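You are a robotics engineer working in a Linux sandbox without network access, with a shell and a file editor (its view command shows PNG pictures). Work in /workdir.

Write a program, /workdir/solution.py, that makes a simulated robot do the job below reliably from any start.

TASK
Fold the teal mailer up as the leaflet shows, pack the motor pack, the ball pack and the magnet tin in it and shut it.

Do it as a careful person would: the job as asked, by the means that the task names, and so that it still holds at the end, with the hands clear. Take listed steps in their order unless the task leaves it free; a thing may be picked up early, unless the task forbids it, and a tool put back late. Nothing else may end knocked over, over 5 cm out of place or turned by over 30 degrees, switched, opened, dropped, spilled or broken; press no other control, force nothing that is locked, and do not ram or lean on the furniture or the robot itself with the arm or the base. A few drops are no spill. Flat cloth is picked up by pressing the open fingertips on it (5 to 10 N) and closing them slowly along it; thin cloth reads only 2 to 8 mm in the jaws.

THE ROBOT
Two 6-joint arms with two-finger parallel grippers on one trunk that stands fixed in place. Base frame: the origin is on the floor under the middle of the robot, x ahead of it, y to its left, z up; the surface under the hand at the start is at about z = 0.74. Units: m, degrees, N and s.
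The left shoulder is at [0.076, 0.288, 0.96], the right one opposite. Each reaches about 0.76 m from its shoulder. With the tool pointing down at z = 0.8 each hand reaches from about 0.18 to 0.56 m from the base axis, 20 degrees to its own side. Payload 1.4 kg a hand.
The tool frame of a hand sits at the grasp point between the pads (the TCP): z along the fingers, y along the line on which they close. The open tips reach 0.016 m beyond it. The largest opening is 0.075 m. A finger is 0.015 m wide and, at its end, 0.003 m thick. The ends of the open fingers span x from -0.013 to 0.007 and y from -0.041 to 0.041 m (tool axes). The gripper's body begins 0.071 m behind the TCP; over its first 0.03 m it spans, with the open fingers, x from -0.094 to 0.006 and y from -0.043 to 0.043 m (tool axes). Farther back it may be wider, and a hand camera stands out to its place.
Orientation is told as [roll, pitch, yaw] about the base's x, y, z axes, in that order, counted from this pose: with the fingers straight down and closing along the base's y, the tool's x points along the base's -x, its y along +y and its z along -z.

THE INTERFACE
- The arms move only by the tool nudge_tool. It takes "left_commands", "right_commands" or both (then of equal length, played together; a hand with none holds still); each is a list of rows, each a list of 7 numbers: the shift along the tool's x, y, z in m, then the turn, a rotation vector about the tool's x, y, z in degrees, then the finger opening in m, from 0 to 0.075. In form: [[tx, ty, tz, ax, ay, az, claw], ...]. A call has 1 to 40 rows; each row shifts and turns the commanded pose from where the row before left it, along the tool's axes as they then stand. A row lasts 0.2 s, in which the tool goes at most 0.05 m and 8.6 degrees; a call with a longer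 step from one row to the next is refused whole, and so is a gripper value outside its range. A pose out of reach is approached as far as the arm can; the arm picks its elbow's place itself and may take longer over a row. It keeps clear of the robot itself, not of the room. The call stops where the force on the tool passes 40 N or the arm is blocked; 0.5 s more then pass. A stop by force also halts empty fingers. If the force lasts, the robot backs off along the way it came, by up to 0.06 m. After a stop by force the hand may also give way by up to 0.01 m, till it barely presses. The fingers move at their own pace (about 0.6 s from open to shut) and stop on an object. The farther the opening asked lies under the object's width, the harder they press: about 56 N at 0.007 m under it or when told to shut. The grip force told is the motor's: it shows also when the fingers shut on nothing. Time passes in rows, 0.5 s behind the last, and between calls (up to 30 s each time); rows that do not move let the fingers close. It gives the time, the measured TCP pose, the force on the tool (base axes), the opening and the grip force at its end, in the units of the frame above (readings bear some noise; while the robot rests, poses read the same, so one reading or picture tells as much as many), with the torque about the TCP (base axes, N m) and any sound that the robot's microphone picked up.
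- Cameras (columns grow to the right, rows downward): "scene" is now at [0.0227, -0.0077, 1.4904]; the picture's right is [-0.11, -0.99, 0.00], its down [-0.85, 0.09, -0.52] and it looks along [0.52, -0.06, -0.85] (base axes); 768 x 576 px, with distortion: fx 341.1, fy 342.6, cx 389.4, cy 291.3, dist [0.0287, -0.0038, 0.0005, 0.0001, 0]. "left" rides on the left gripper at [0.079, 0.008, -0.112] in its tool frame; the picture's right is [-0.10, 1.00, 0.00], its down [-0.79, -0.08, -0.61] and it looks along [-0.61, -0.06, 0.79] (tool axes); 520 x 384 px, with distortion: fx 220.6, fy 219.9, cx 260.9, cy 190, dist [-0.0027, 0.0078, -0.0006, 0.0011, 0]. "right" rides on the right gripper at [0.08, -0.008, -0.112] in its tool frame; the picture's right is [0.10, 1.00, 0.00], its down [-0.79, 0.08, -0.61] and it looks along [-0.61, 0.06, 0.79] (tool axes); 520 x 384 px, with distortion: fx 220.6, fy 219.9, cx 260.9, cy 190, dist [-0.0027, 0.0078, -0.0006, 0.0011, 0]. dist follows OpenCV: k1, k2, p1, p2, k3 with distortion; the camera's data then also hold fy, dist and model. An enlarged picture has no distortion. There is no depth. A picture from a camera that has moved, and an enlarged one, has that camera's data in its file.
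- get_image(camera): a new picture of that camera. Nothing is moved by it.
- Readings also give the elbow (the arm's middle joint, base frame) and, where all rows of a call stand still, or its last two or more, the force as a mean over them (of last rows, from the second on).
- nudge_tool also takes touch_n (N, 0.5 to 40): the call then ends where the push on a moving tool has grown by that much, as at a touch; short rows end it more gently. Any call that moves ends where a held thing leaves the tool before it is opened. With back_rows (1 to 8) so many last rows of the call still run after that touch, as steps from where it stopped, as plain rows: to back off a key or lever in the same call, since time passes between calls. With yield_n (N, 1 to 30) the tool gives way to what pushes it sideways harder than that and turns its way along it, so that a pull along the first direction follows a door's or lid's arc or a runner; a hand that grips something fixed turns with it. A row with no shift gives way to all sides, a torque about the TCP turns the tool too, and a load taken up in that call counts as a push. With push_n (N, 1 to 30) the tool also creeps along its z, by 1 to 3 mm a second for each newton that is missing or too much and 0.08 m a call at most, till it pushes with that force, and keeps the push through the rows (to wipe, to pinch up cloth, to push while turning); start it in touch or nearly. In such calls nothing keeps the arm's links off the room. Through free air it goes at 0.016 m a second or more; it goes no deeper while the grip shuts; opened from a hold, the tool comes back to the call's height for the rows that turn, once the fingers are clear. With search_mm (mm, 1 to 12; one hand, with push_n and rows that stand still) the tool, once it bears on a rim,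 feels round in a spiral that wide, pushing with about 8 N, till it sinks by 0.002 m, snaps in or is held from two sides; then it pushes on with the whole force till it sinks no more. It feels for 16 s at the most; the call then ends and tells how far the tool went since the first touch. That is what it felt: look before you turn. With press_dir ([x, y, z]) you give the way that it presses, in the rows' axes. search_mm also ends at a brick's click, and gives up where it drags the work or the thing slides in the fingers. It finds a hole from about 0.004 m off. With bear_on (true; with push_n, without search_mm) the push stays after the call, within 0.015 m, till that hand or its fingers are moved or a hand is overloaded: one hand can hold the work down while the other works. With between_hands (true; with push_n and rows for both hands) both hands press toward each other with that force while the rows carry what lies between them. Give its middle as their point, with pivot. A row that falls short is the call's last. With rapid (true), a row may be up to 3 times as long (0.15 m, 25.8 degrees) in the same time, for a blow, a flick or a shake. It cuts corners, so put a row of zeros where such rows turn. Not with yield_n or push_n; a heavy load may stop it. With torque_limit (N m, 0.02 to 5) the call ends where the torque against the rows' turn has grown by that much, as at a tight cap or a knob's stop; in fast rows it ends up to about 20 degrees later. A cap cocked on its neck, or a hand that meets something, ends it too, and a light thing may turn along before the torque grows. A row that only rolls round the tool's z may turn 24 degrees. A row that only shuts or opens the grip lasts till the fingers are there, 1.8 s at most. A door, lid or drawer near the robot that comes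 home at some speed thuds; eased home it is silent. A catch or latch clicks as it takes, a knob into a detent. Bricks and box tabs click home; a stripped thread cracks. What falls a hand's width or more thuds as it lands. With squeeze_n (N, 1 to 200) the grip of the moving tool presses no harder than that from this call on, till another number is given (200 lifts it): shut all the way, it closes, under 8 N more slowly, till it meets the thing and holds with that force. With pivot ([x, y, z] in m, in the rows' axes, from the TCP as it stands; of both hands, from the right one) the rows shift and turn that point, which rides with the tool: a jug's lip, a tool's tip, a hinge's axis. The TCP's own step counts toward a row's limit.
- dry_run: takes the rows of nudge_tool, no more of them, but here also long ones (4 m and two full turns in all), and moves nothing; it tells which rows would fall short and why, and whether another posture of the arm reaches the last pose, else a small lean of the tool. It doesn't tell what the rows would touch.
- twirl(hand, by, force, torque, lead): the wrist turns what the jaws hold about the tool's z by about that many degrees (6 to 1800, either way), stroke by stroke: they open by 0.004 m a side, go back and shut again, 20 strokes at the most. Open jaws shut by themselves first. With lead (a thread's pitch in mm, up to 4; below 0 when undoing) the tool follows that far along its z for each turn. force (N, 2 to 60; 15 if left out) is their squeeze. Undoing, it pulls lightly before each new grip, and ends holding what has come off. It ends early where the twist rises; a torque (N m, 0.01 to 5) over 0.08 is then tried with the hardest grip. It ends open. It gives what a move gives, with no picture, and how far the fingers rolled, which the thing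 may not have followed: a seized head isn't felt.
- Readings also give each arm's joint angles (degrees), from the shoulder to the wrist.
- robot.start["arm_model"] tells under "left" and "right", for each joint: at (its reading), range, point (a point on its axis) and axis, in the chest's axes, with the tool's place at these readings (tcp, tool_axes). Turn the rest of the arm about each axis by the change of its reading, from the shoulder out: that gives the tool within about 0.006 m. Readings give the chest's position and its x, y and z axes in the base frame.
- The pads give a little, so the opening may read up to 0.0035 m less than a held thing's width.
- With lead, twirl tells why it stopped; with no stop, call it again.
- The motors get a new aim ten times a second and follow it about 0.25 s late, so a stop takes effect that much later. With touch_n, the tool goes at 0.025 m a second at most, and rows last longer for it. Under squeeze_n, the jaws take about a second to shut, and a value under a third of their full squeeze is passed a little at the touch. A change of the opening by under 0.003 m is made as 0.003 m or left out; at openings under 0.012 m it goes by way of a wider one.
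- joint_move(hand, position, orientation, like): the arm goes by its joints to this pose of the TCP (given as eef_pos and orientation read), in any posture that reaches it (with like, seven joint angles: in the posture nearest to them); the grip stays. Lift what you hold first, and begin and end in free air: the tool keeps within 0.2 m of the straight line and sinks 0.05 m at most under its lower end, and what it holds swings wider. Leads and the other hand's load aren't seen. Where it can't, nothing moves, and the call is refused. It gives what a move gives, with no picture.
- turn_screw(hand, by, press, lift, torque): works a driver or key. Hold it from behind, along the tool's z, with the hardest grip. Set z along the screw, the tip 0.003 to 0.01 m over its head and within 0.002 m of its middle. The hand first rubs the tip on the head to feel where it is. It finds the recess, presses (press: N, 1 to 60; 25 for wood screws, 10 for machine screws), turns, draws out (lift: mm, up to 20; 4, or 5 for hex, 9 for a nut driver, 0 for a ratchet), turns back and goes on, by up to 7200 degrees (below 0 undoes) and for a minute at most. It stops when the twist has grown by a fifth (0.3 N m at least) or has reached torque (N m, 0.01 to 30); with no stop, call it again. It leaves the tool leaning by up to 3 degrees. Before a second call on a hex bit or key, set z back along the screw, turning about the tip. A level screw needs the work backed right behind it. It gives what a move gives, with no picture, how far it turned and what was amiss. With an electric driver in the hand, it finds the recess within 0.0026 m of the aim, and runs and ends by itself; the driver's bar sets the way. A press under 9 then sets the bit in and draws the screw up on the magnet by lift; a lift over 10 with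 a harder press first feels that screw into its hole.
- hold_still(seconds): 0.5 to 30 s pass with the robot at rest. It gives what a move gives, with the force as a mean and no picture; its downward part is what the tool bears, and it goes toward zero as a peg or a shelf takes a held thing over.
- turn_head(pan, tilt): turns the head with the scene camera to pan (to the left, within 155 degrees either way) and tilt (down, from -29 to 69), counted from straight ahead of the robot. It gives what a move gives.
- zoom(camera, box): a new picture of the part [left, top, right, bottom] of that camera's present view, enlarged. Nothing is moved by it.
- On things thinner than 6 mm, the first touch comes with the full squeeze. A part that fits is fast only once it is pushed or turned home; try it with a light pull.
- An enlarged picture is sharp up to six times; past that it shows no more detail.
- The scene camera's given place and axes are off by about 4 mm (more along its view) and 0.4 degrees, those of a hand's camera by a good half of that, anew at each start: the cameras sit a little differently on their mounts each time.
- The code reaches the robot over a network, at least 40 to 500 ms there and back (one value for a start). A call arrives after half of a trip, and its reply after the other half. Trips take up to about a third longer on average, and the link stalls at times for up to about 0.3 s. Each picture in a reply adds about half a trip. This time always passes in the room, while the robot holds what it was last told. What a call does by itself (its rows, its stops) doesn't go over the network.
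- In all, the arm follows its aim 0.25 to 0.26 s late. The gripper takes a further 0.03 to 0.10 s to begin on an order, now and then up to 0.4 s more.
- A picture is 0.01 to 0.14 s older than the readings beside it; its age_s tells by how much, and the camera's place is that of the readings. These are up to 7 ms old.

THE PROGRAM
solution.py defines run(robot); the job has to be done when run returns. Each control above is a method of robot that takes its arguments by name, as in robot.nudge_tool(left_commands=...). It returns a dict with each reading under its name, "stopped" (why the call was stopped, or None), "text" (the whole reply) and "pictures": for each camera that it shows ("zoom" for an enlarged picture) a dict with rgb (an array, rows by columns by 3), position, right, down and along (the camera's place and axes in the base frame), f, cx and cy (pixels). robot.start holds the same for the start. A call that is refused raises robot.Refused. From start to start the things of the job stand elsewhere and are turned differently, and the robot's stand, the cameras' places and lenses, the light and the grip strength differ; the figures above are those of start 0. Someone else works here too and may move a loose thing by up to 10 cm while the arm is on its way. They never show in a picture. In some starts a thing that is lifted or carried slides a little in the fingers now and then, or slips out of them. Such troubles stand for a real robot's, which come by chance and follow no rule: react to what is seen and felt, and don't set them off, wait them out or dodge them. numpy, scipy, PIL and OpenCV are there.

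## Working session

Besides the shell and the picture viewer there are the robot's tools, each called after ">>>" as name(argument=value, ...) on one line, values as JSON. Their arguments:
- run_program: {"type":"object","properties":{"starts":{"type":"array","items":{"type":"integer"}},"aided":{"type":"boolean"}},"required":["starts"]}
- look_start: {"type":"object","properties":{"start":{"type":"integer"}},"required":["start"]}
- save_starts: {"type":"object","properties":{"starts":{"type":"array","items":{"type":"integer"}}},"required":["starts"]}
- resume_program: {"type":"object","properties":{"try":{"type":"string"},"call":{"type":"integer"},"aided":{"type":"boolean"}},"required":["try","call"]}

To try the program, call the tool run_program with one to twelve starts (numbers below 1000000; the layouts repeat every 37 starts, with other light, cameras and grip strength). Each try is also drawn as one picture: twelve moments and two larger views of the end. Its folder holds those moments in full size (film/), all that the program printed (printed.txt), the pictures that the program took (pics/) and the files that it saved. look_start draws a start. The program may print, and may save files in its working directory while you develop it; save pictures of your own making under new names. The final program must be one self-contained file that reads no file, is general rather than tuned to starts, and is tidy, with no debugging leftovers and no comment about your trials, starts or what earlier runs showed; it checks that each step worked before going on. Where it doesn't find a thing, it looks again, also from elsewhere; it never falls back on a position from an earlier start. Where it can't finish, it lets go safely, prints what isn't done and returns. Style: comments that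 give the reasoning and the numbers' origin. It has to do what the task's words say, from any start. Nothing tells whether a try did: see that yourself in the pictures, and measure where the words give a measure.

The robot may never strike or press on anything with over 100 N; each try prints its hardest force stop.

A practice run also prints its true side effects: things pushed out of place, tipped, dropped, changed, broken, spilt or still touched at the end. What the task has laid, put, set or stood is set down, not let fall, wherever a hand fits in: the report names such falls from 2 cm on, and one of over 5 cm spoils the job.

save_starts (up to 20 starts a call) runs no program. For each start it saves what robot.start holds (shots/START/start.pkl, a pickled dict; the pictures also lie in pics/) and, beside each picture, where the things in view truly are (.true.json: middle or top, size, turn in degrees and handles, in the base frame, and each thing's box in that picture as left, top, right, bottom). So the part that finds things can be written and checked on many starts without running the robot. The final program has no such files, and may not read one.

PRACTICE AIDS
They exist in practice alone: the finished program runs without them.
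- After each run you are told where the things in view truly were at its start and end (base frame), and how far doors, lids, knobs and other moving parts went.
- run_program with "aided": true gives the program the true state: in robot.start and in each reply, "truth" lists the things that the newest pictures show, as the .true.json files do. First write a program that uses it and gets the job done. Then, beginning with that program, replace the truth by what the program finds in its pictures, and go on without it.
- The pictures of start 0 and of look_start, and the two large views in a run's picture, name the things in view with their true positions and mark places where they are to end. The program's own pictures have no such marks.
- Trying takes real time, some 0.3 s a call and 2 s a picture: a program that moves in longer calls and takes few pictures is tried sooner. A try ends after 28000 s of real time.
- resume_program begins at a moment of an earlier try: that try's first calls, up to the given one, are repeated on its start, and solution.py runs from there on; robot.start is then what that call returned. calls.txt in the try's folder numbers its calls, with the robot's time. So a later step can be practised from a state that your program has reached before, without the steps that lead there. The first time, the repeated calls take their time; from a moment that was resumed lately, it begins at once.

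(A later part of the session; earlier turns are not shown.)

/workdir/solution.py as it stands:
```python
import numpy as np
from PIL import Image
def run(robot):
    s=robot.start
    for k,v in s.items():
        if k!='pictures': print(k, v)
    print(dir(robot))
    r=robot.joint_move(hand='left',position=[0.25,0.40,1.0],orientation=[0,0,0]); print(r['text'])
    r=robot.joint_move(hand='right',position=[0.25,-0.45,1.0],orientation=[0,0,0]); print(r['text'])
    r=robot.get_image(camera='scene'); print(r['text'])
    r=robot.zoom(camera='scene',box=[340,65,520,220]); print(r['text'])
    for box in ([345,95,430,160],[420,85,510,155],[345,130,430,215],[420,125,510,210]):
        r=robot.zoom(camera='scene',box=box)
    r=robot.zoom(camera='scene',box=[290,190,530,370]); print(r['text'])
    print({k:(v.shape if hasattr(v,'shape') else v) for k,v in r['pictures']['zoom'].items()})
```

View /workdir/runs/002_start0/film.png

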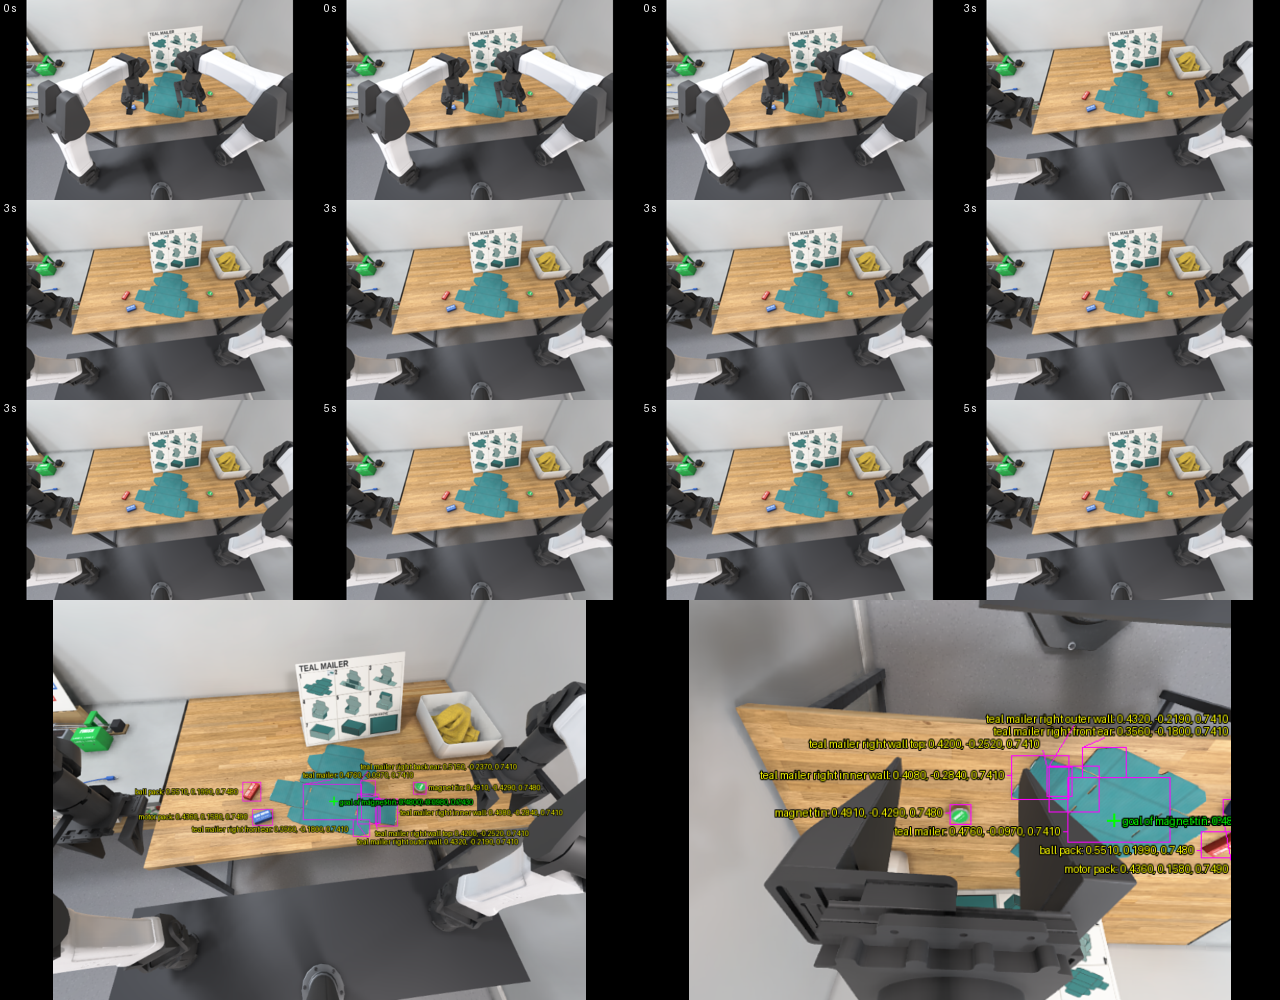

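View /workdir/runs/002_start0/pics/004_zoom.png

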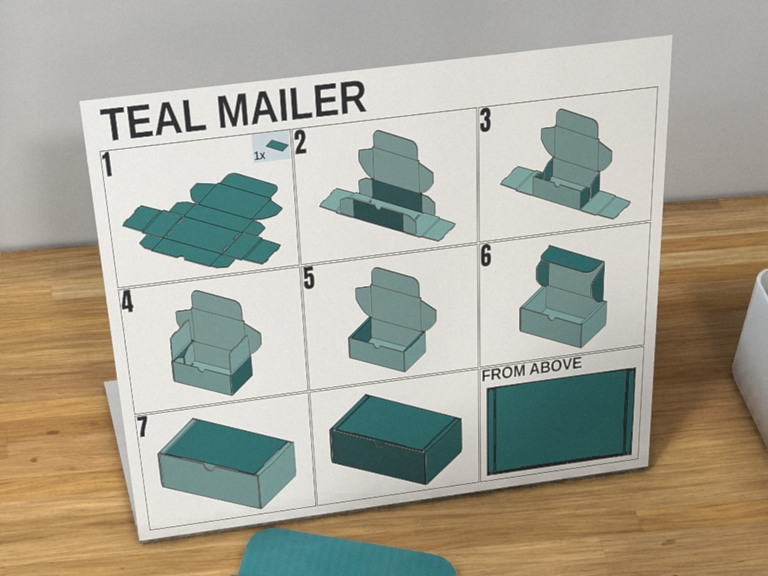

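View /workdir/runs/002_start0/pics/009_zoom.png

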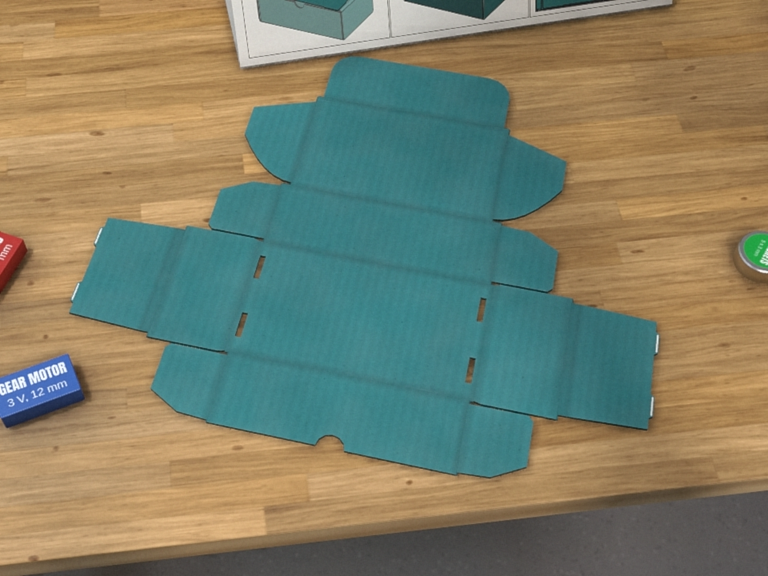

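View /workdir/runs/002_start0/pics/005_zoom.png

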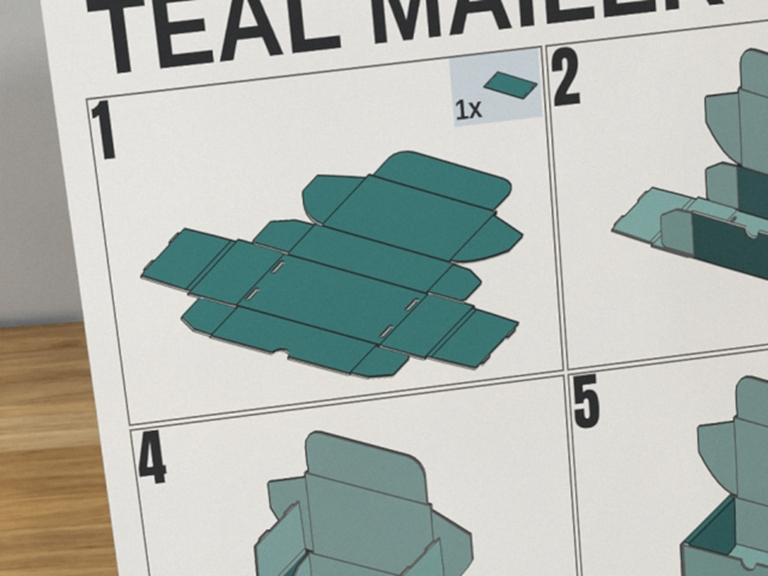

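View /workdir/runs/002_start0/pics/006_zoom.png

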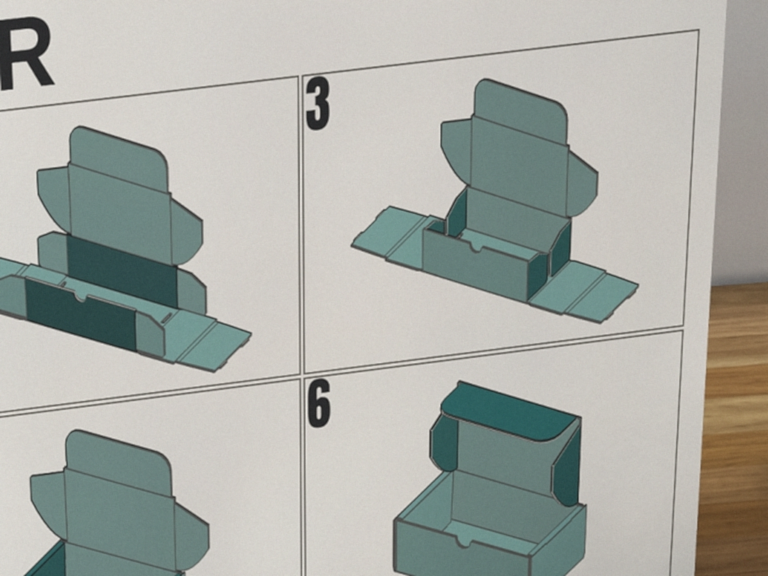

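View /workdir/runs/002_start0/pics/007_zoom.png

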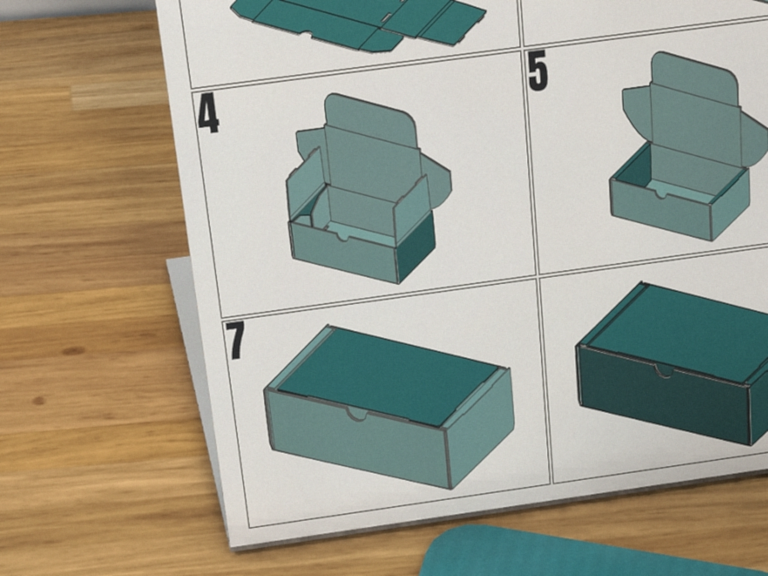

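View /workdir/runs/002_start0/pics/008_zoom.png

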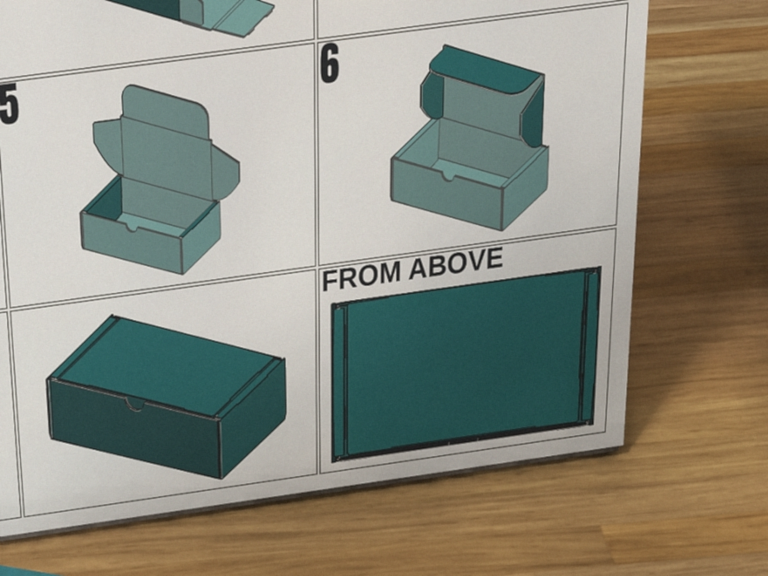

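```bash
cd /workdir; cat > /tmp/a.py <<'E'
import json,glob,pickle,numpy as np
from PIL import Image
ims=[]
for s in range(20):
    th={}
    for c in ('scene','left','right'):
        for t in json.load(open(f'shots/{s}/pics/000_{c}.true.json'))['things']: th[t['name']]=t
    m=th.get('teal mailer') or [v for k,v in th.items() if k.endswith('mailer')][0]
    print(s,m['name'],m['centre'],m['size'],m['yaw'])
    for k,v in th.items():
        if 'mailer' not in k: print('     ',k,v.get('centre'),v.get('size'),v.get('yaw'))
    st=pickle.load(open(f'shots/{s}/start.pkl','rb'))
    ims.append(Image.fromarray(st['pictures']['scene']['rgb']).resize((480,360)))
W=Image.new('RGB',(480*4,360*5))
for i,im in enumerate(ims): W.paste(im,((i%4)*480,(i//4)*360))
W.save('/tmp/all.png')
E
python3 /tmp/a.py; python3 -c "import mujoco" ; pip list 2>/dev/null | head -50; which gcc g++ cc
```

```text
0 teal mailer [0.476, -0.097, 0.741] [0.196, 0.108, 0.003] -110.0
      motor pack [0.436, 0.158, 0.749] [0.062, 0.034, 0.018] -73.0
      ball pack [0.551, 0.199, 0.748] [0.07, 0.03, 0.017] -28.0
      magnet tin [0.491, -0.429, 0.748] [0.042, 0.042, 0.017] 140.0
1 teal mailer [0.441, -0.081, 0.741] [0.196, 0.108, 0.003] -127.0
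      motor pack [0.447, 0.256, 0.749] [0.062, 0.034, 0.018] 61.0
      ball pack [0.568, 0.27, 0.748] [0.07, 0.03, 0.017] 172.0
      magnet tin [0.558, -0.366, 0.748] [0.042, 0.042, 0.017] -84.0
2 teal mailer [0.329, 0.126, 0.741] [0.196, 0.108, 0.003] -77.0
      motor pack [0.279, 0.411, 0.749] [0.062, 0.034, 0.018] 140.0
      ball pack [0.371, 0.392, 0.748] [0.07, 0.03, 0.017] -96.0
      magnet tin [0.375, -0.258, 0.748] [0.042, 0.042, 0.017] 42.0
3 teal mailer [0.462, -0.077, 0.741] [0.196, 0.108, 0.003] -118.0
      motor pack [0.397, 0.244, 0.749] [0.062, 0.034, 0.018] -112.0
      ball pack [0.487, 0.226, 0.748] [0.07, 0.03, 0.017] 96.0
      magnet tin [0.431, -0.411, 0.748] [0.042, 0.042, 0.017] 149.0
4 teal mailer [0.412, -0.024, 0.741] [0.196, 0.108, 0.003] -104.0
      motor pack [0.461, 0.246, 0.749] [0.062, 0.034, 0.018] 147.0
      ball pack [0.581, 0.216, 0.748] [0.07, 0.03, 0.017] -151.0
      magnet tin [0.507, -0.452, 0.748] [0.042, 0.042, 0.017] -129.0
5 teal mailer [0.346, -0.131, 0.741] [0.196, 0.108, 0.003] -116.0
      motor pack [0.314, 0.3, 0.749] [0.062, 0.034, 0.018] -179.0
      ball pack [0.446, 0.282, 0.748] [0.07, 0.03, 0.017] -17.0
      magnet tin [0.37, -0.382, 0.748] [0.042, 0.042, 0.017] -37.0
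6 teal mailer [0.361, -0.106, 0.741] [0.196, 0.108, 0.003] -83.0
      motor pack [0.34, 0.275, 0.749] [0.062, 0.034, 0.018] 1.0
      ball pack [0.473, 0.265, 0.748] [0.07, 0.03, 0.017] 164.0
      magnet tin [0.396, -0.403, 0.748] [0.042, 0.042, 0.017] 25.0
7 teal mailer [0.319, -0.038, 0.741] [0.196, 0.108, 0.003] -65.0
      motor pack [0.288, 0.257, 0.749] [0.062, 0.034, 0.018] -108.0
      ball pack [0.378, 0.264, 0.748] [0.07, 0.03, 0.017] 63.0
      magnet tin [0.336, -0.356, 0.748] [0.042, 0.042, 0.017] 111.0
8 teal mailer [0.471, -0.128, 0.741] [0.196, 0.108, 0.003] -61.0
      motor pack [0.368, 0.263, 0.749] [0.062, 0.034, 0.018] 98.0
      ball pack [0.5, 0.264, 0.748] [0.07, 0.03, 0.017] 3.0
      magnet tin [0.457, -0.38, 0.748] [0.042, 0.042, 0.017] 27.0
9 teal mailer [0.421, -0.079, 0.741] [0.196, 0.108, 0.003] -132.0
      motor pack [0.365, 0.208, 0.749] [0.062, 0.034, 0.018] 6.0
      ball pack [0.513, 0.239, 0.748] [0.07, 0.03, 0.017] -109.0
      magnet tin [0.422, -0.421, 0.748] [0.042, 0.042, 0.017] -165.0
10 teal mailer [0.465, -0.09, 0.741] [0.196, 0.108, 0.003] -69.0
      motor pack [0.436, 0.247, 0.749] [0.062, 0.034, 0.018] 51.0
      ball pack [0.539, 0.246, 0.748] [0.07, 0.03, 0.017] -30.0
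      magnet tin [0.491, -0.409, 0.748] [0.042, 0.042, 0.017] -66.0
11 teal mailer [0.454, -0.161, 0.741] [0.196, 0.108, 0.003] -97.0
      motor pack [0.444, 0.244, 0.749] [0.062, 0.034, 0.018] -64.0
      ball pack [0.583, 0.295, 0.748] [0.07, 0.03, 0.017] 151.0
      magnet tin [0.511, -0.415, 0.748] [0.042, 0.042, 0.017] -178.0
12 teal mailer [0.35, -0.079, 0.741] [0.196, 0.108, 0.003] -60.0
      motor pack [0.35, 0.332, 0.749] [0.062, 0.034, 0.018] 130.0
      ball pack [0.485, 0.259, 0.748] [0.07, 0.03, 0.017] -81.0
      magnet tin [0.427, -0.404, 0.748] [0.042, 0.042, 0.017] -65.0
13 teal mailer [0.477, 0.069, 0.741] [0.196, 0.108, 0.003] -51.0
      motor pack [0.439, 0.361, 0.749] [0.062, 0.034, 0.018] 13.0
      ball pack [0.541, 0.446, 0.748] [0.07, 0.03, 0.017] -173.0
      magnet tin [0.505, -0.257, 0.748] [0.042, 0.042, 0.017] 171.0
14 teal mailer [0.439, -0.084, 0.741] [0.196, 0.108, 0.003] -82.0
      motor pack [0.442, 0.228, 0.749] [0.062, 0.034, 0.018] 168.0
      ball pack [0.576, 0.269, 0.748] [0.07, 0.03, 0.017] -80.0
      magnet tin [0.48, -0.382, 0.748] [0.042, 0.042, 0.017] -168.0
15 teal mailer [0.318, -0.01, 0.741] [0.196, 0.108, 0.003] -77.0
      motor pack [0.284, 0.374, 0.749] [0.062, 0.034, 0.018] -171.0
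      ball pack [0.372, 0.395, 0.748] [0.07, 0.03, 0.017] -21.0
      magnet tin [0.344, -0.302, 0.748] [0.042, 0.042, 0.017] -139.0
16 teal mailer [0.42, 0.022, 0.741] [0.196, 0.108, 0.003] -75.0
      motor pack [0.406, 0.326, 0.749] [0.062, 0.034, 0.018] 81.0
      ball pack [0.538, 0.325, 0.748] [0.07, 0.03, 0.017] 117.0
      magnet tin [0.438, -0.264, 0.748] [0.042, 0.042, 0.017] 77.0
17 teal mailer [0.436, 0.021, 0.741] [0.196, 0.108, 0.003] -101.0
      motor pack [0.37, 0.365, 0.749] [0.062, 0.034, 0.018] -125.0
      ball pack [0.525, 0.331, 0.748] [0.07, 0.03, 0.017] 49.0
      magnet tin [0.502, -0.205, 0.748] [0.042, 0.042, 0.017] 65.0
18 teal mailer [0.463, 0.04, 0.741] [0.196, 0.108, 0.003] -119.0
      motor pack [0.37, 0.356, 0.749] [0.062, 0.034, 0.018] -95.0
      ball pack [0.484, 0.407, 0.748] [0.07, 0.03, 0.017] -22.0
      magnet tin [0.429, -0.231, 0.748] [0.042, 0.042, 0.017] -116.0
19 teal mailer [0.336, -0.001, 0.741] [0.196, 0.108, 0.003] -78.0
      motor pack [0.279, 0.287, 0.749] [0.062, 0.034, 0.018] -99.0
      ball pack [0.417, 0.238, 0.748] [0.07, 0.03, 0.017] 21.0
      magnet tin [0.353, -0.45, 0.748] [0.042, 0.042, 0.017] -162.0which: no gcc in (/usr/local/sbin:/usr/local/bin:/usr/sbin:/usr/bin:/sbin:/bin)
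which: no g++ in (/usr/local/sbin:/usr/local/bin:/usr/sbin:/usr/bin:/sbin:/bin)
which: no cc in (/usr/local/sbin:/usr/local/bin:/usr/sbin:/usr/bin:/sbin:/bin)
```

View /tmp/all.png

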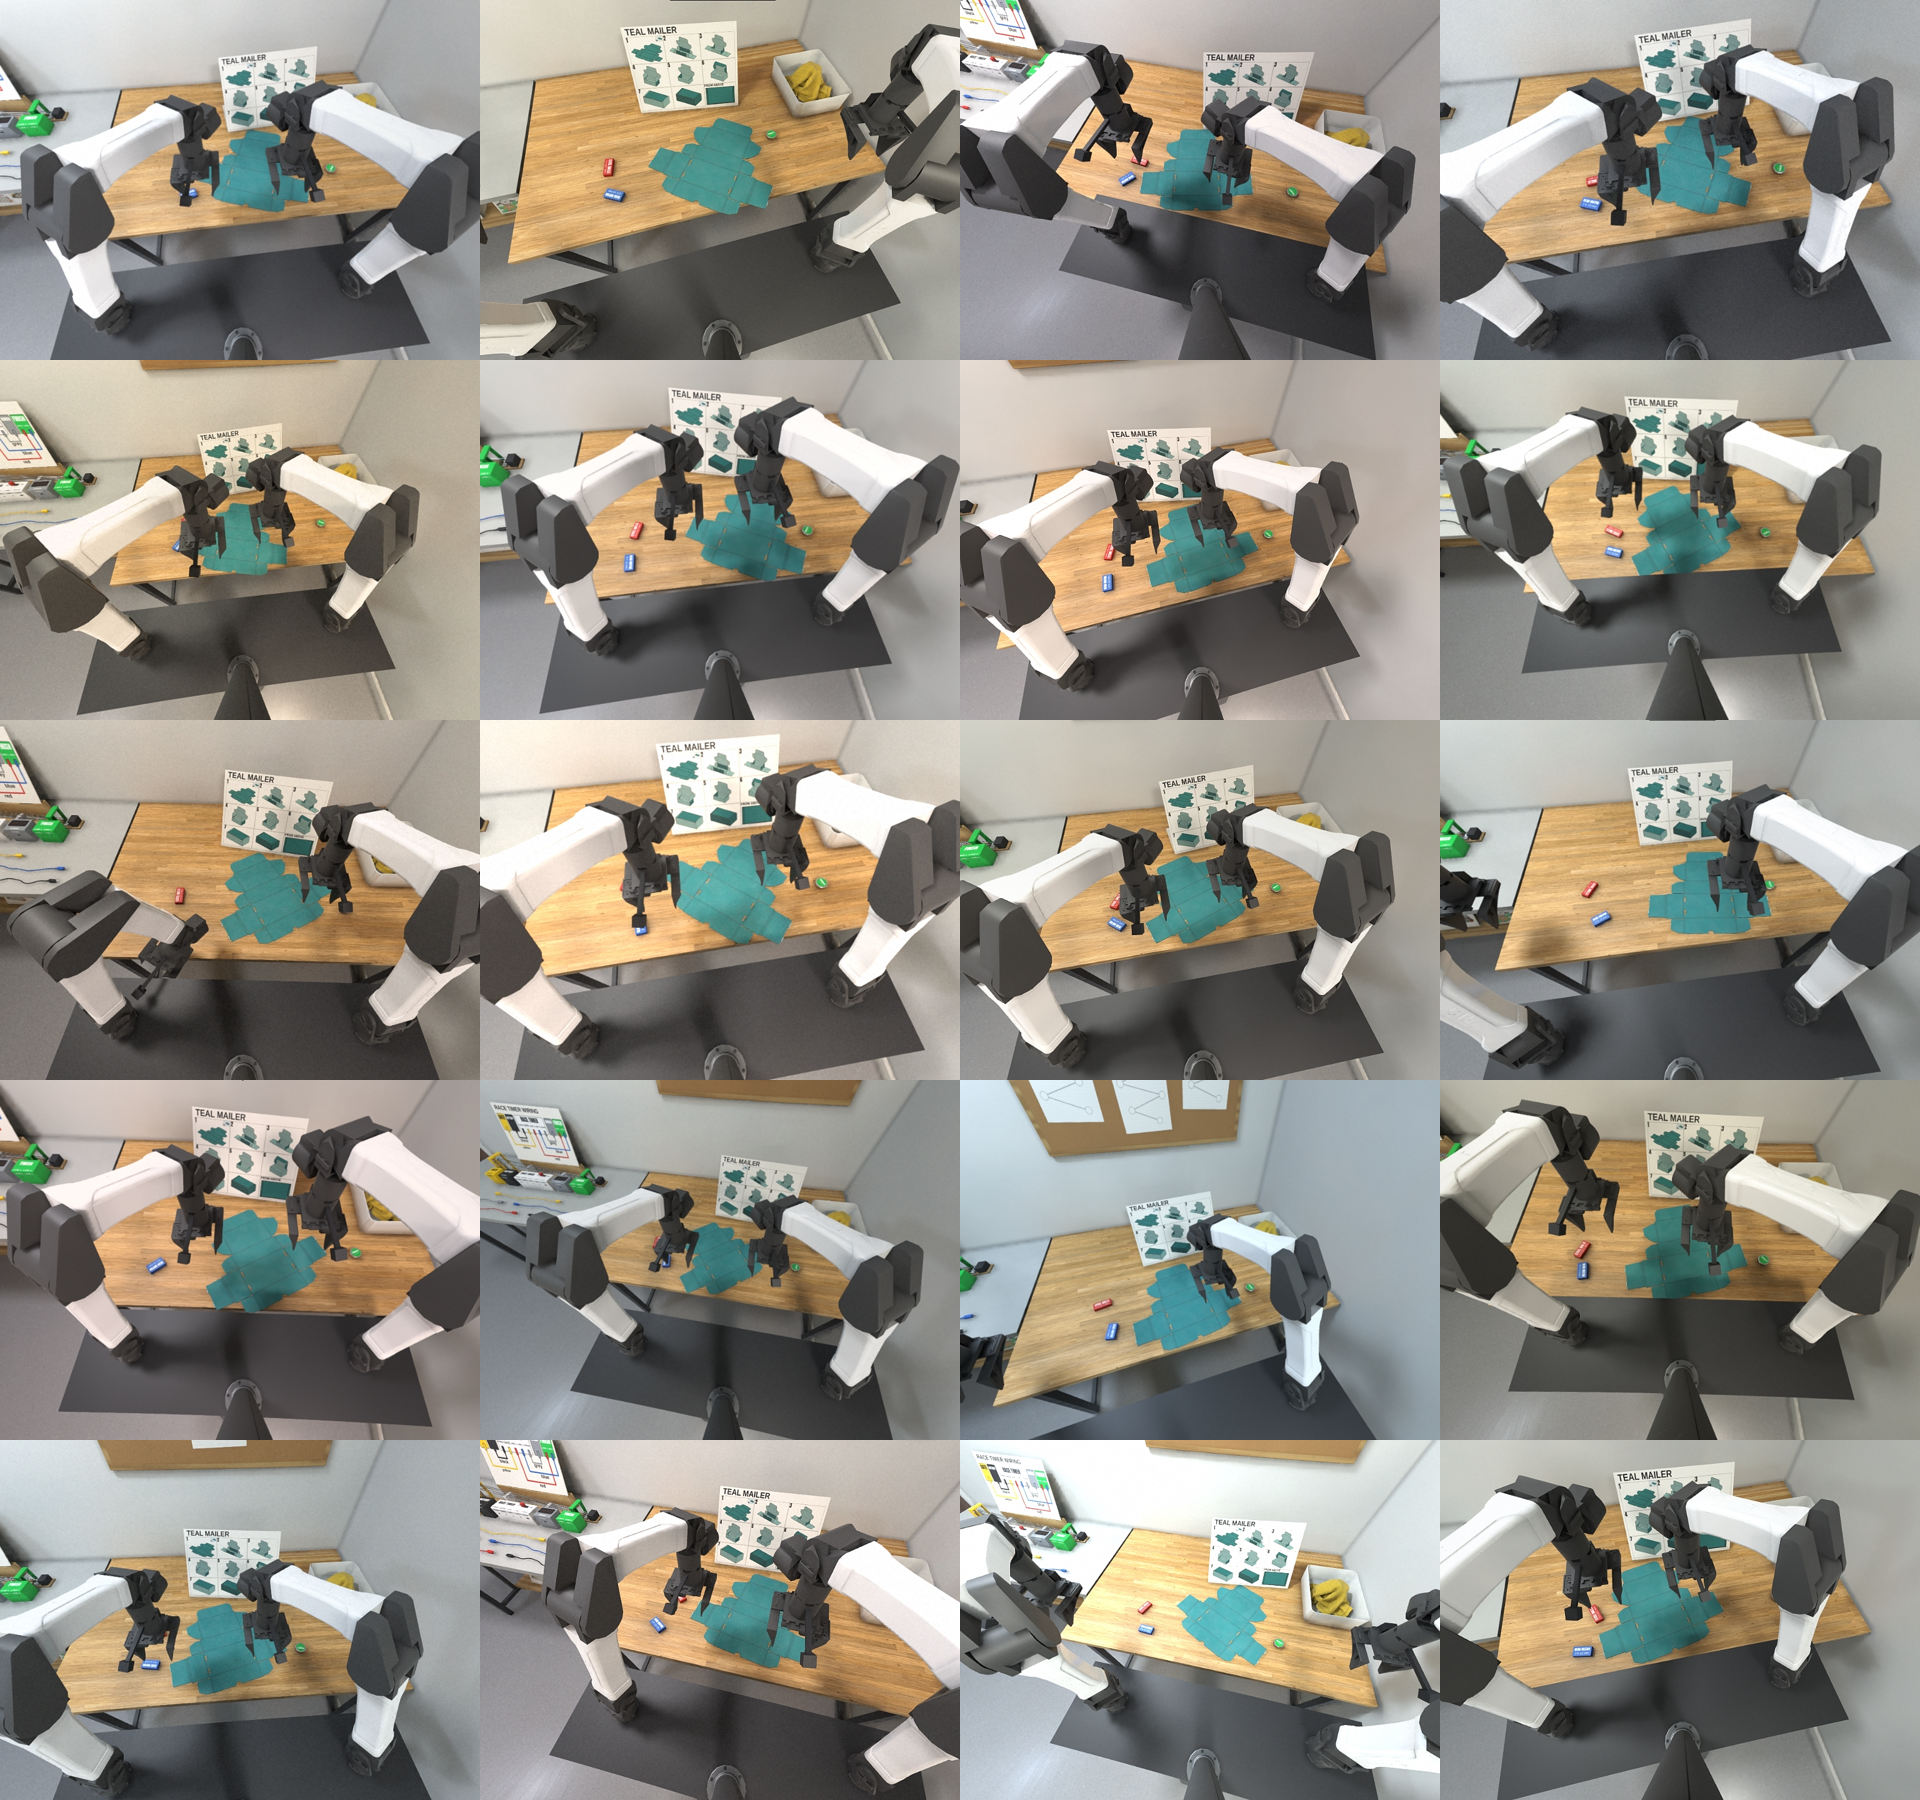

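```bash
cd /workdir; python3 -V; for m in mujoco numpy scipy cv2 PIL matplotlib numba; do python3 -c "import $m; print('$m', getattr($m,'__version__',''))" 2>&1 | tail -1; done; cat runs/002_start0/calls.txt; cat runs/002_start0/pics/009_zoom.json
cat > /tmp/b.py <<'E'
import json,numpy as np,cv2
from PIL import Image
c=json.load(open('runs/002_start0/pics/009_zoom.json')); im=np.array(Image.open('runs/002_start0/pics/009_zoom.png'))
yaw=np.radians(-110); ex=np.array([np.cos(yaw),np.sin(yaw),0]); ey=np.array([-np.sin(yaw),np.cos(yaw),0]); o=np.array([.476,-.097,.743])
S=2.5
u,v=np.meshgrid((np.arange(1300)-650)/S/1000,(800-np.arange(1200))/S/1000)
P=o+u[...,None]*ex+v[...,None]*ey-np.array(c['position'])
z=P@np.array(c['along']); x=P@np.array(c['right'])/z*c['f']+c['cx']; y=P@np.array(c['down'])/z*c['f']+c['cy']
out=cv2.remap(im,x.astype('f4'),y.astype('f4'),cv2.INTER_CUBIC)
for k in range(-250,251,50):
    cv2.putText(out,str(k),(int(650+k*S)-10,1190),0,.45,(255,255,0)); cv2.line(out,(int(650+k*S),1160),(int(650+k*S),1175),(255,255,0))
for k in range(-150,301,50):
    cv2.putText(out,str(k),(20,int(800-k*S)+4),0,.45,(255,255,0)); cv2.line(out,(0,int(800-k*S)),(15,int(800-k*S)),(255,255,0))
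Image.fromarray(out).save('/tmp/rect.png')
E
python3 /tmp/b.py
```

```text
Python 3.13.15
mujoco 3.10.0
numpy 2.3.5
scipy 1.16.1
cv2 4.12.0
PIL 12.3.0
ModuleNotFoundError: No module named 'matplotlib'
ModuleNotFoundError: No module named 'numba'
1 1.5 s joint_move
2 3.0 s joint_move
3 3.1 s get_image
4 3.4 s zoom
5 3.7 s zoom
6 3.9 s zoom
7 4.2 s zoom
8 4.4 s zoom
9 4.6 s zoom
{"position": [0.0227, -0.0077, 1.4904], "right": [-0.1115, -0.9938, 0.0], "down": [-0.8461, 0.0949, -0.5245], "along": [0.5212, -0.0585, -0.8514], "f": 1095.7, "cx": 318.4, "cy": 324.0, "age_s": 0.033}
```

View /tmp/rect.png

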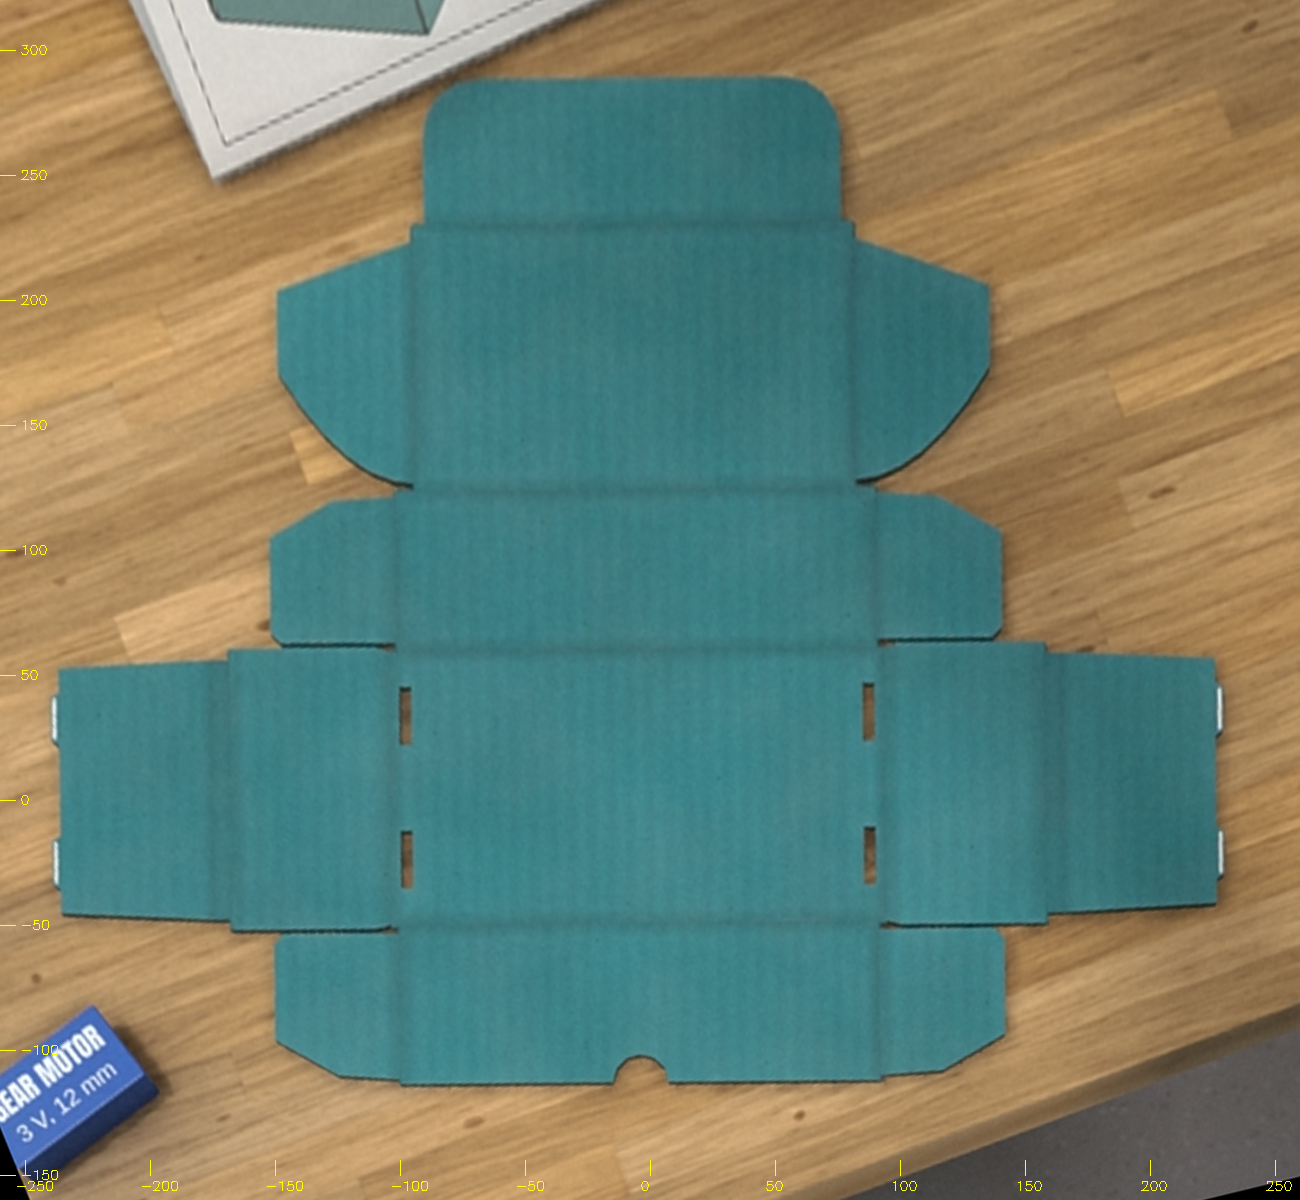

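```bash
mkdir -p /workdir/dev; cd /workdir; cat > dev/kin.py <<'E'
import numpy as np
from scipy.spatial.transform import Rotation as Rot
DOWN=np.diag([-1.,1.,-1.])
def R_of(rpy): return Rot.from_euler('xyz',rpy,degrees=True).as_matrix()@DOWN
def rpy_of(R): return Rot.from_matrix(R@DOWN.T).as_euler('xyz',degrees=True)
class Arm:
    def __init__(s,m,chest):
        k=[0,1,3,4,5,6]
        s.at=np.array(m['at'])[k]; s.rng=np.array(m['range'])[k]; s.pt=np.array(m['point'])[k]+chest
        s.ax=np.array(m['axis'])[k]; s.ax/=np.linalg.norm(s.ax,axis=1)[:,None]
        s.tcp=np.array(m['tcp'])+chest; s.R=Rot.from_matrix(np.array(m['tool_axes']).T).as_matrix()
    def fk(s,q,full=False):
        R=np.eye(3); t=np.zeros(3); P=[];A=[]
        for i in range(6):
            P.append(R@s.pt[i]+t); A.append(R@s.ax[i])
            Ri=Rot.from_rotvec(s.ax[i]*np.radians(q[i]-s.at[i])).as_matrix()
            t=R@(s.pt[i]-Ri@s.pt[i])+t; R=R@Ri
        if full: return R@s.tcp+t,R@s.R,np.array(P),np.array(A)
        return R@s.tcp+t,R@s.R
    def ik(s,p,R,q0,it=60):
        q=np.array(q0,float)
        for _ in range(it):
            pp,RR,P,A=s.fk(q,True)
            e=np.r_[p-pp,0.2*Rot.from_matrix(R@RR.T).as_rotvec()]
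            if np.linalg.norm(e)<1e-4: break
            J=np.r_[np.cross(A,pp-P).T,0.2*A.T]
            dq=np.degrees(np.linalg.solve(J.T@J+1e-4*np.eye(6),J.T@e))
            dq*=min(1,20/np.abs(dq).max())
            q=np.clip(q+dq,s.rng[:,0],s.rng[:,1])
        return q,np.linalg.norm(e)
E
cat > /tmp/c.py <<'E'
import sys; sys.path.insert(0,'dev')
from kin import *
import pickle
st=pickle.load(open('shots/0/start.pkl','rb'))
a=Arm(st['arm_model']['right'],np.array(st['chest position']) if 'chest position' in st else np.array([0,0,.96]))
print(st.keys())
np.set_printoptions(precision=3,suppress=True)
print(a.fk(np.array([0,0,90,0,90,0]),True))
for p,o in [([.33,-.05,1.15],[0,-90,90]),([.33,-.05,1.15],[0,-70,70]),([.33,-.05,1.1],[90,0,0]),([.33,-.05,1.1],[80,0,-20]),([.33,-.05,1.1],[80,40,-20]),([.33,-.05,1.1],[80,-40,-20]),([.33,-.05,1.1],[80,90,-20])]:
    print(p,o,a.ik(np.array(p),R_of(o),a.at))
E
python3 /tmp/c.py
```

```text
dict_keys(['stopped', 'text', 'time_s', 'left_eef_pos', 'left_orientation', 'left_wrist_force', 'left_ft_torque', 'left_opening', 'left_grasp_force', 'left_joint angles', 'left_elbow', 'right_eef_pos', 'right_orientation', 'right_wrist_force', 'right_ft_torque', 'right_opening', 'right_grasp_force', 'right_joint angles', 'right_elbow', 'chest position', 'chest axes', 'head pan, tilt', 'pictures', 'arm_model'])
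(array([ 0.565, -0.3  ,  1.24 ]), array([[ 0.,  0.,  1.],
       [ 0.,  1., -0.],
       [-1.,  0.,  0.]]), array([[ 0.06 , -0.3  ,  0.919],
       [ 0.08 , -0.3  ,  0.96 ],
       [ 0.08 , -0.3  ,  1.224],
       [ 0.325, -0.3  ,  1.284],
       [ 0.399, -0.3  ,  1.323],
       [ 0.434, -0.3  ,  1.284]]), array([[ 0.,  0.,  1.],
       [-0.,  1.,  0.],
       [-0.,  1.,  0.],
       [-0.,  1.,  0.],
       [ 0.,  0., -1.],
       [ 1., -0.,  0.]]))
[0.33, -0.05, 1.15] [0, -90, 90] (array([ 17.243, -13.676, 122.532, -18.83 ,  17.241,  -0.027]), np.float64(2.84175342124137e-05))
[0.33, -0.05, 1.15] [0, -70, 70] (array([ 27.887, -17.211, 105.168,  28.179,  50.935, -17.186]), np.float64(8.872918609763052e-07))
[0.33, -0.05, 1.1] [90, 0, 0] (array([ 14.946,   2.428, 130.681, -43.096,  14.943,  89.984]), np.float64(1.3211798283063844e-05))
[0.33, -0.05, 1.1] [80, 0, -20] (array([ 17.634, -14.597, 133.521, -12.816,  38.746,  77.306]), np.float64(1.263777467345902e-05))
[0.33, -0.05, 1.1] [80, 40, -20] (array([ 16.582,  -9.882, 138.736, -23.877,  30.979, 117.512]), np.float64(9.171560040001203e-07))
[0.33, -0.05, 1.1] [80, -40, -20] (array([ 21.74 , -21.243, 134.696, -13.245,  48.658,  42.781]), np.float64(7.685043211692188e-06))
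[0.33, -0.05, 1.1] [80, 90, -20] (array([ 17.912,   1.091, 149.786, -60.365,  27.766, 118.   ]), np.float64(0.21993691324937117))
```

```bash
cd /workdir; cat > dev/e1.py <<'E'
def proj(c,P):
    d=np.asarray(P)-c['position']; z=d@c['along']
    return np.array([d@c['right']/z*c['f']+c['cx'], d@c['down']/z*c['f']+c['cy']])
def run(robot):
    import pickle
    robot.joint_move(hand='left',position=[0.25,0.40,1.0],orientation=[0,0,0])
    robot.turn_head(pan=0,tilt=45)
    c=robot.get_image(camera='scene')['pictures']['scene']
    p=np.array([.34,0.0,1.15]); v=p-c['position']; v/=np.linalg.norm(v)
    z=np.array([0.15,1,0.]); z-=v*(z@v); z/=np.linalg.norm(z)
    out=[]
    for name,x in (('xm',v),('yp',np.cross(v,z)),('ym',-np.cross(v,z))):
        R=np.c_[x,np.cross(z,x),z]
        try: r=robot.joint_move(hand='right',position=list(p),orientation=list(rpy_of(R)))
        except robot.Refused as e:
            print(name,e); continue
        for op in (0.075,0.03,0.0):
            r=robot.nudge_tool(right_commands=[[0,0,0,0,0,0,op]]*2)
            print(name,op,r['right_eef_pos'],r['right_orientation'],r['right_joint angles'],r['right_opening'],list(r['pictures']))
            u=proj(c,p-0.06*z)
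            r=robot.zoom(camera='scene',box=[int(u[0]-110),int(u[1]-82),int(u[0]+110),int(u[1]+83)])
            out.append((name,op,r))
    pickle.dump(out,open('views.pkl','wb'))
E
cat dev/kin.py dev/e1.py > solution.py
```

```text
(no output)
```

>>> run_program(starts=[0])

```text
start 0: the program ran to its end; ended at 16 s after 18 calls; force stops 0; side effects: none; picture: runs/003_start0/film.png
truly, at the start (base frame, m): teal mailer middle [0.476, -0.097, 0.741], turned -110.0 degrees; motor pack middle [0.436, 0.158, 0.749], turned -73.0 degrees; teal mailer inside top [0.48, -0.098, 0.743], turned -110.0 degrees; ball pack middle [0.551, 0.199, 0.748], turned -28.0 degrees; magnet tin middle [0.491, -0.429, 0.748], turned 140.0 degrees; teal mailer left front ear middle [0.437, 0.043, 0.741], turned to -0.0 degrees (shut 90.0, open 0.0); teal mailer right front ear middle [0.356, -0.18, 0.741], turned to -0.0 degrees (shut 90.0, open 0.0); teal mailer front wall middle [0.396, -0.068, 0.741], turned to 0.0 degrees (shut 90.0, open 0.0); teal mailer right outer wall middle [0.432, -0.219, 0.741], turned to -0.0 degrees (shut 90.0, open 0.0); teal mailer right wall top middle [0.42, -0.252, 0.741], turned to 0.0 degrees (shut 90.0, open 0.0); teal mailer left outer wall middle [0.52, 0.025, 0.741], turned to -0.0 degrees (shut 90.0, open 0.0); teal mailer left wall top middle [0.532, 0.058, 0.741], turned to 0.0 degrees (shut 90.0, open 0.0); teal mailer right inner wall middle [0.408, -0.284, 0.741], turned to 0.0 degrees (shut 90.0, open 0.0); teal mailer left inner wall middle [0.543, 0.09, 0.741], turned to 0.0 degrees (shut 90.0, open 0.0); teal mailer right back ear middle [0.515, -0.237, 0.741], turned to 0.0 degrees (shut 90.0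, open 0.0); teal mailer left back ear middle [0.595, -0.014, 0.741], turned to 0.0 degrees (shut 90.0, open 0.0)
truly, at the end (base frame, m): teal mailer middle [0.476, -0.097, 0.741], turned -110.0 degrees; motor pack middle [0.436, 0.158, 0.749], turned -73.0 degrees; teal mailer inside top [0.48, -0.098, 0.743], turned -110.0 degrees; ball pack middle [0.551, 0.199, 0.748], turned -28.0 degrees; magnet tin middle [0.491, -0.429, 0.748], turned 140.0 degrees; teal mailer front wall middle [0.396, -0.068, 0.741], turned to 0.0 degrees (shut 90.0, open 0.0); teal mailer left front ear middle [0.437, 0.043, 0.741], turned to -0.0 degrees (shut 90.0, open 0.0); teal mailer left outer wall middle [0.52, 0.025, 0.741], turned to -0.0 degrees (shut 90.0, open 0.0); teal mailer right front ear middle [0.356, -0.18, 0.741], turned to -0.0 degrees (shut 90.0, open 0.0); teal mailer left wall top middle [0.532, 0.058, 0.741], turned to 0.0 degrees (shut 90.0, open 0.0)
truly, parts that move: teal mailer left front ear turns from 90 (shut) to 0 (open) degrees: -0 at the start, -0 to -0 on the way, -0 at the end; teal mailer right front ear turns from 90 (shut) to 0 (open) degrees: -0 at the start, -0 to -0 on the way, -0 at the end; teal mailer front wall turns from 90 (shut) to 0 (open) degrees: 0 at the start, 0 to 0 on the way, 0 at the end; teal mailer right outer wall turns from 90 (shut) to 0 (open) degrees: -0 at the start, -0 to -0 on the way, -0 at the end; teal mailer right wall top turns from 90 (shut) to 0 (open) degrees: 0 at the start, 0 to 0 on the way, 0 at the end; teal mailer left outer wall turns from 90 (shut) to 0 (open) degrees: -0 at the start, -0 to -0 on the way, -0 at the end; teal mailer left wall top turns from 90 (shut) to 0 (open) degrees: 0 at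 the start, 0 to 0 on the way, 0 at the end; teal mailer right inner wall turns from 90 (shut) to 0 (open) degrees: 0 at the start, 0 to 0 on the way, 0 at the end
xm 0.075 [0.3406, -0.0001, 1.1493] [-96.6, -49.8, 179.8] [29.6, -14.7, 0.0, 130.9, -33.7, 35.1, -33.9] 0.0751 []
xm 0.03 [0.34, -0.0, 1.1497] [-96.6, -49.9, 179.8] [29.7, -14.8, 0.0, 130.9, -33.4, 35.1, -33.9] 0.0303 []
xm 0.0 [0.34, -0.0, 1.1496] [-96.6, -49.9, 179.8] [29.7, -14.8, 0.0, 130.9, -33.4, 35.1, -33.9] 0.0 []
yp it found no way there; nothing moved
ym 0.075 [0.3404, 0.0001, 1.1498] [95.6, -40.0, -8.6] [23.4, -2.1, 0.0, 121.8, -38.7, 28.8, 57.7] 0.0751 []
ym 0.03 [0.3395, 0.0004, 1.1497] [95.6, -40.0, -8.6] [23.5, -2.2, 0.0, 121.9, -38.7, 28.8, 57.7] 0.0303 []
ym 0.0 [0.3395, 0.0005, 1.1496] [95.6, -40.0, -8.5] [23.6, -2.1, 0.0, 121.9, -38.7, 28.8, 57.7] 0.0 []
```

```bash
cd /workdir; cat > dev/mont.py <<'E'
import sys
from PIL import Image, ImageDraw
def mont(files,cols,w,out='/tmp/m.png'):
    ims=[Image.open(f).convert('RGB') for f in files]
    h=int(w*ims[0].height/ims[0].width); rows=(len(ims)+cols-1)//cols
    W=Image.new('RGB',(w*cols,h*rows))
    for i,im in enumerate(ims):
        im=im.resize((w,h),Image.LANCZOS); ImageDraw.Draw(im).text((3,3),files[i].split('/')[-1],fill=(255,255,0))
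        W.paste(im,((i%cols)*w,(i//cols)*h))
    W.save(out)
if __name__=='__main__': mont(sys.argv[3:],int(sys.argv[1]),int(sys.argv[2]))
E
ls runs/003_start0 runs/003_start0/pics | head -40; python3 dev/mont.py 2 768 $(ls runs/003_start0/pics/*zoom.png | sed -n '1p;3p;4p;6p')
```

```text
runs/003_start0:
calls.txt
film
film.png
pics
printed.txt
solution.py
views.pkl

runs/003_start0/pics:
000_left.json
000_left.png
000_right.json
000_right.png
000_scene.json
000_scene.png
003_scene.json
003_scene.png
006_zoom.json
006_zoom.png
008_zoom.json
008_zoom.png
011_zoom.json
011_zoom.png
015_zoom.json
015_zoom.png
018_zoom.json
018_zoom.png
020_zoom.json
020_zoom.png
```

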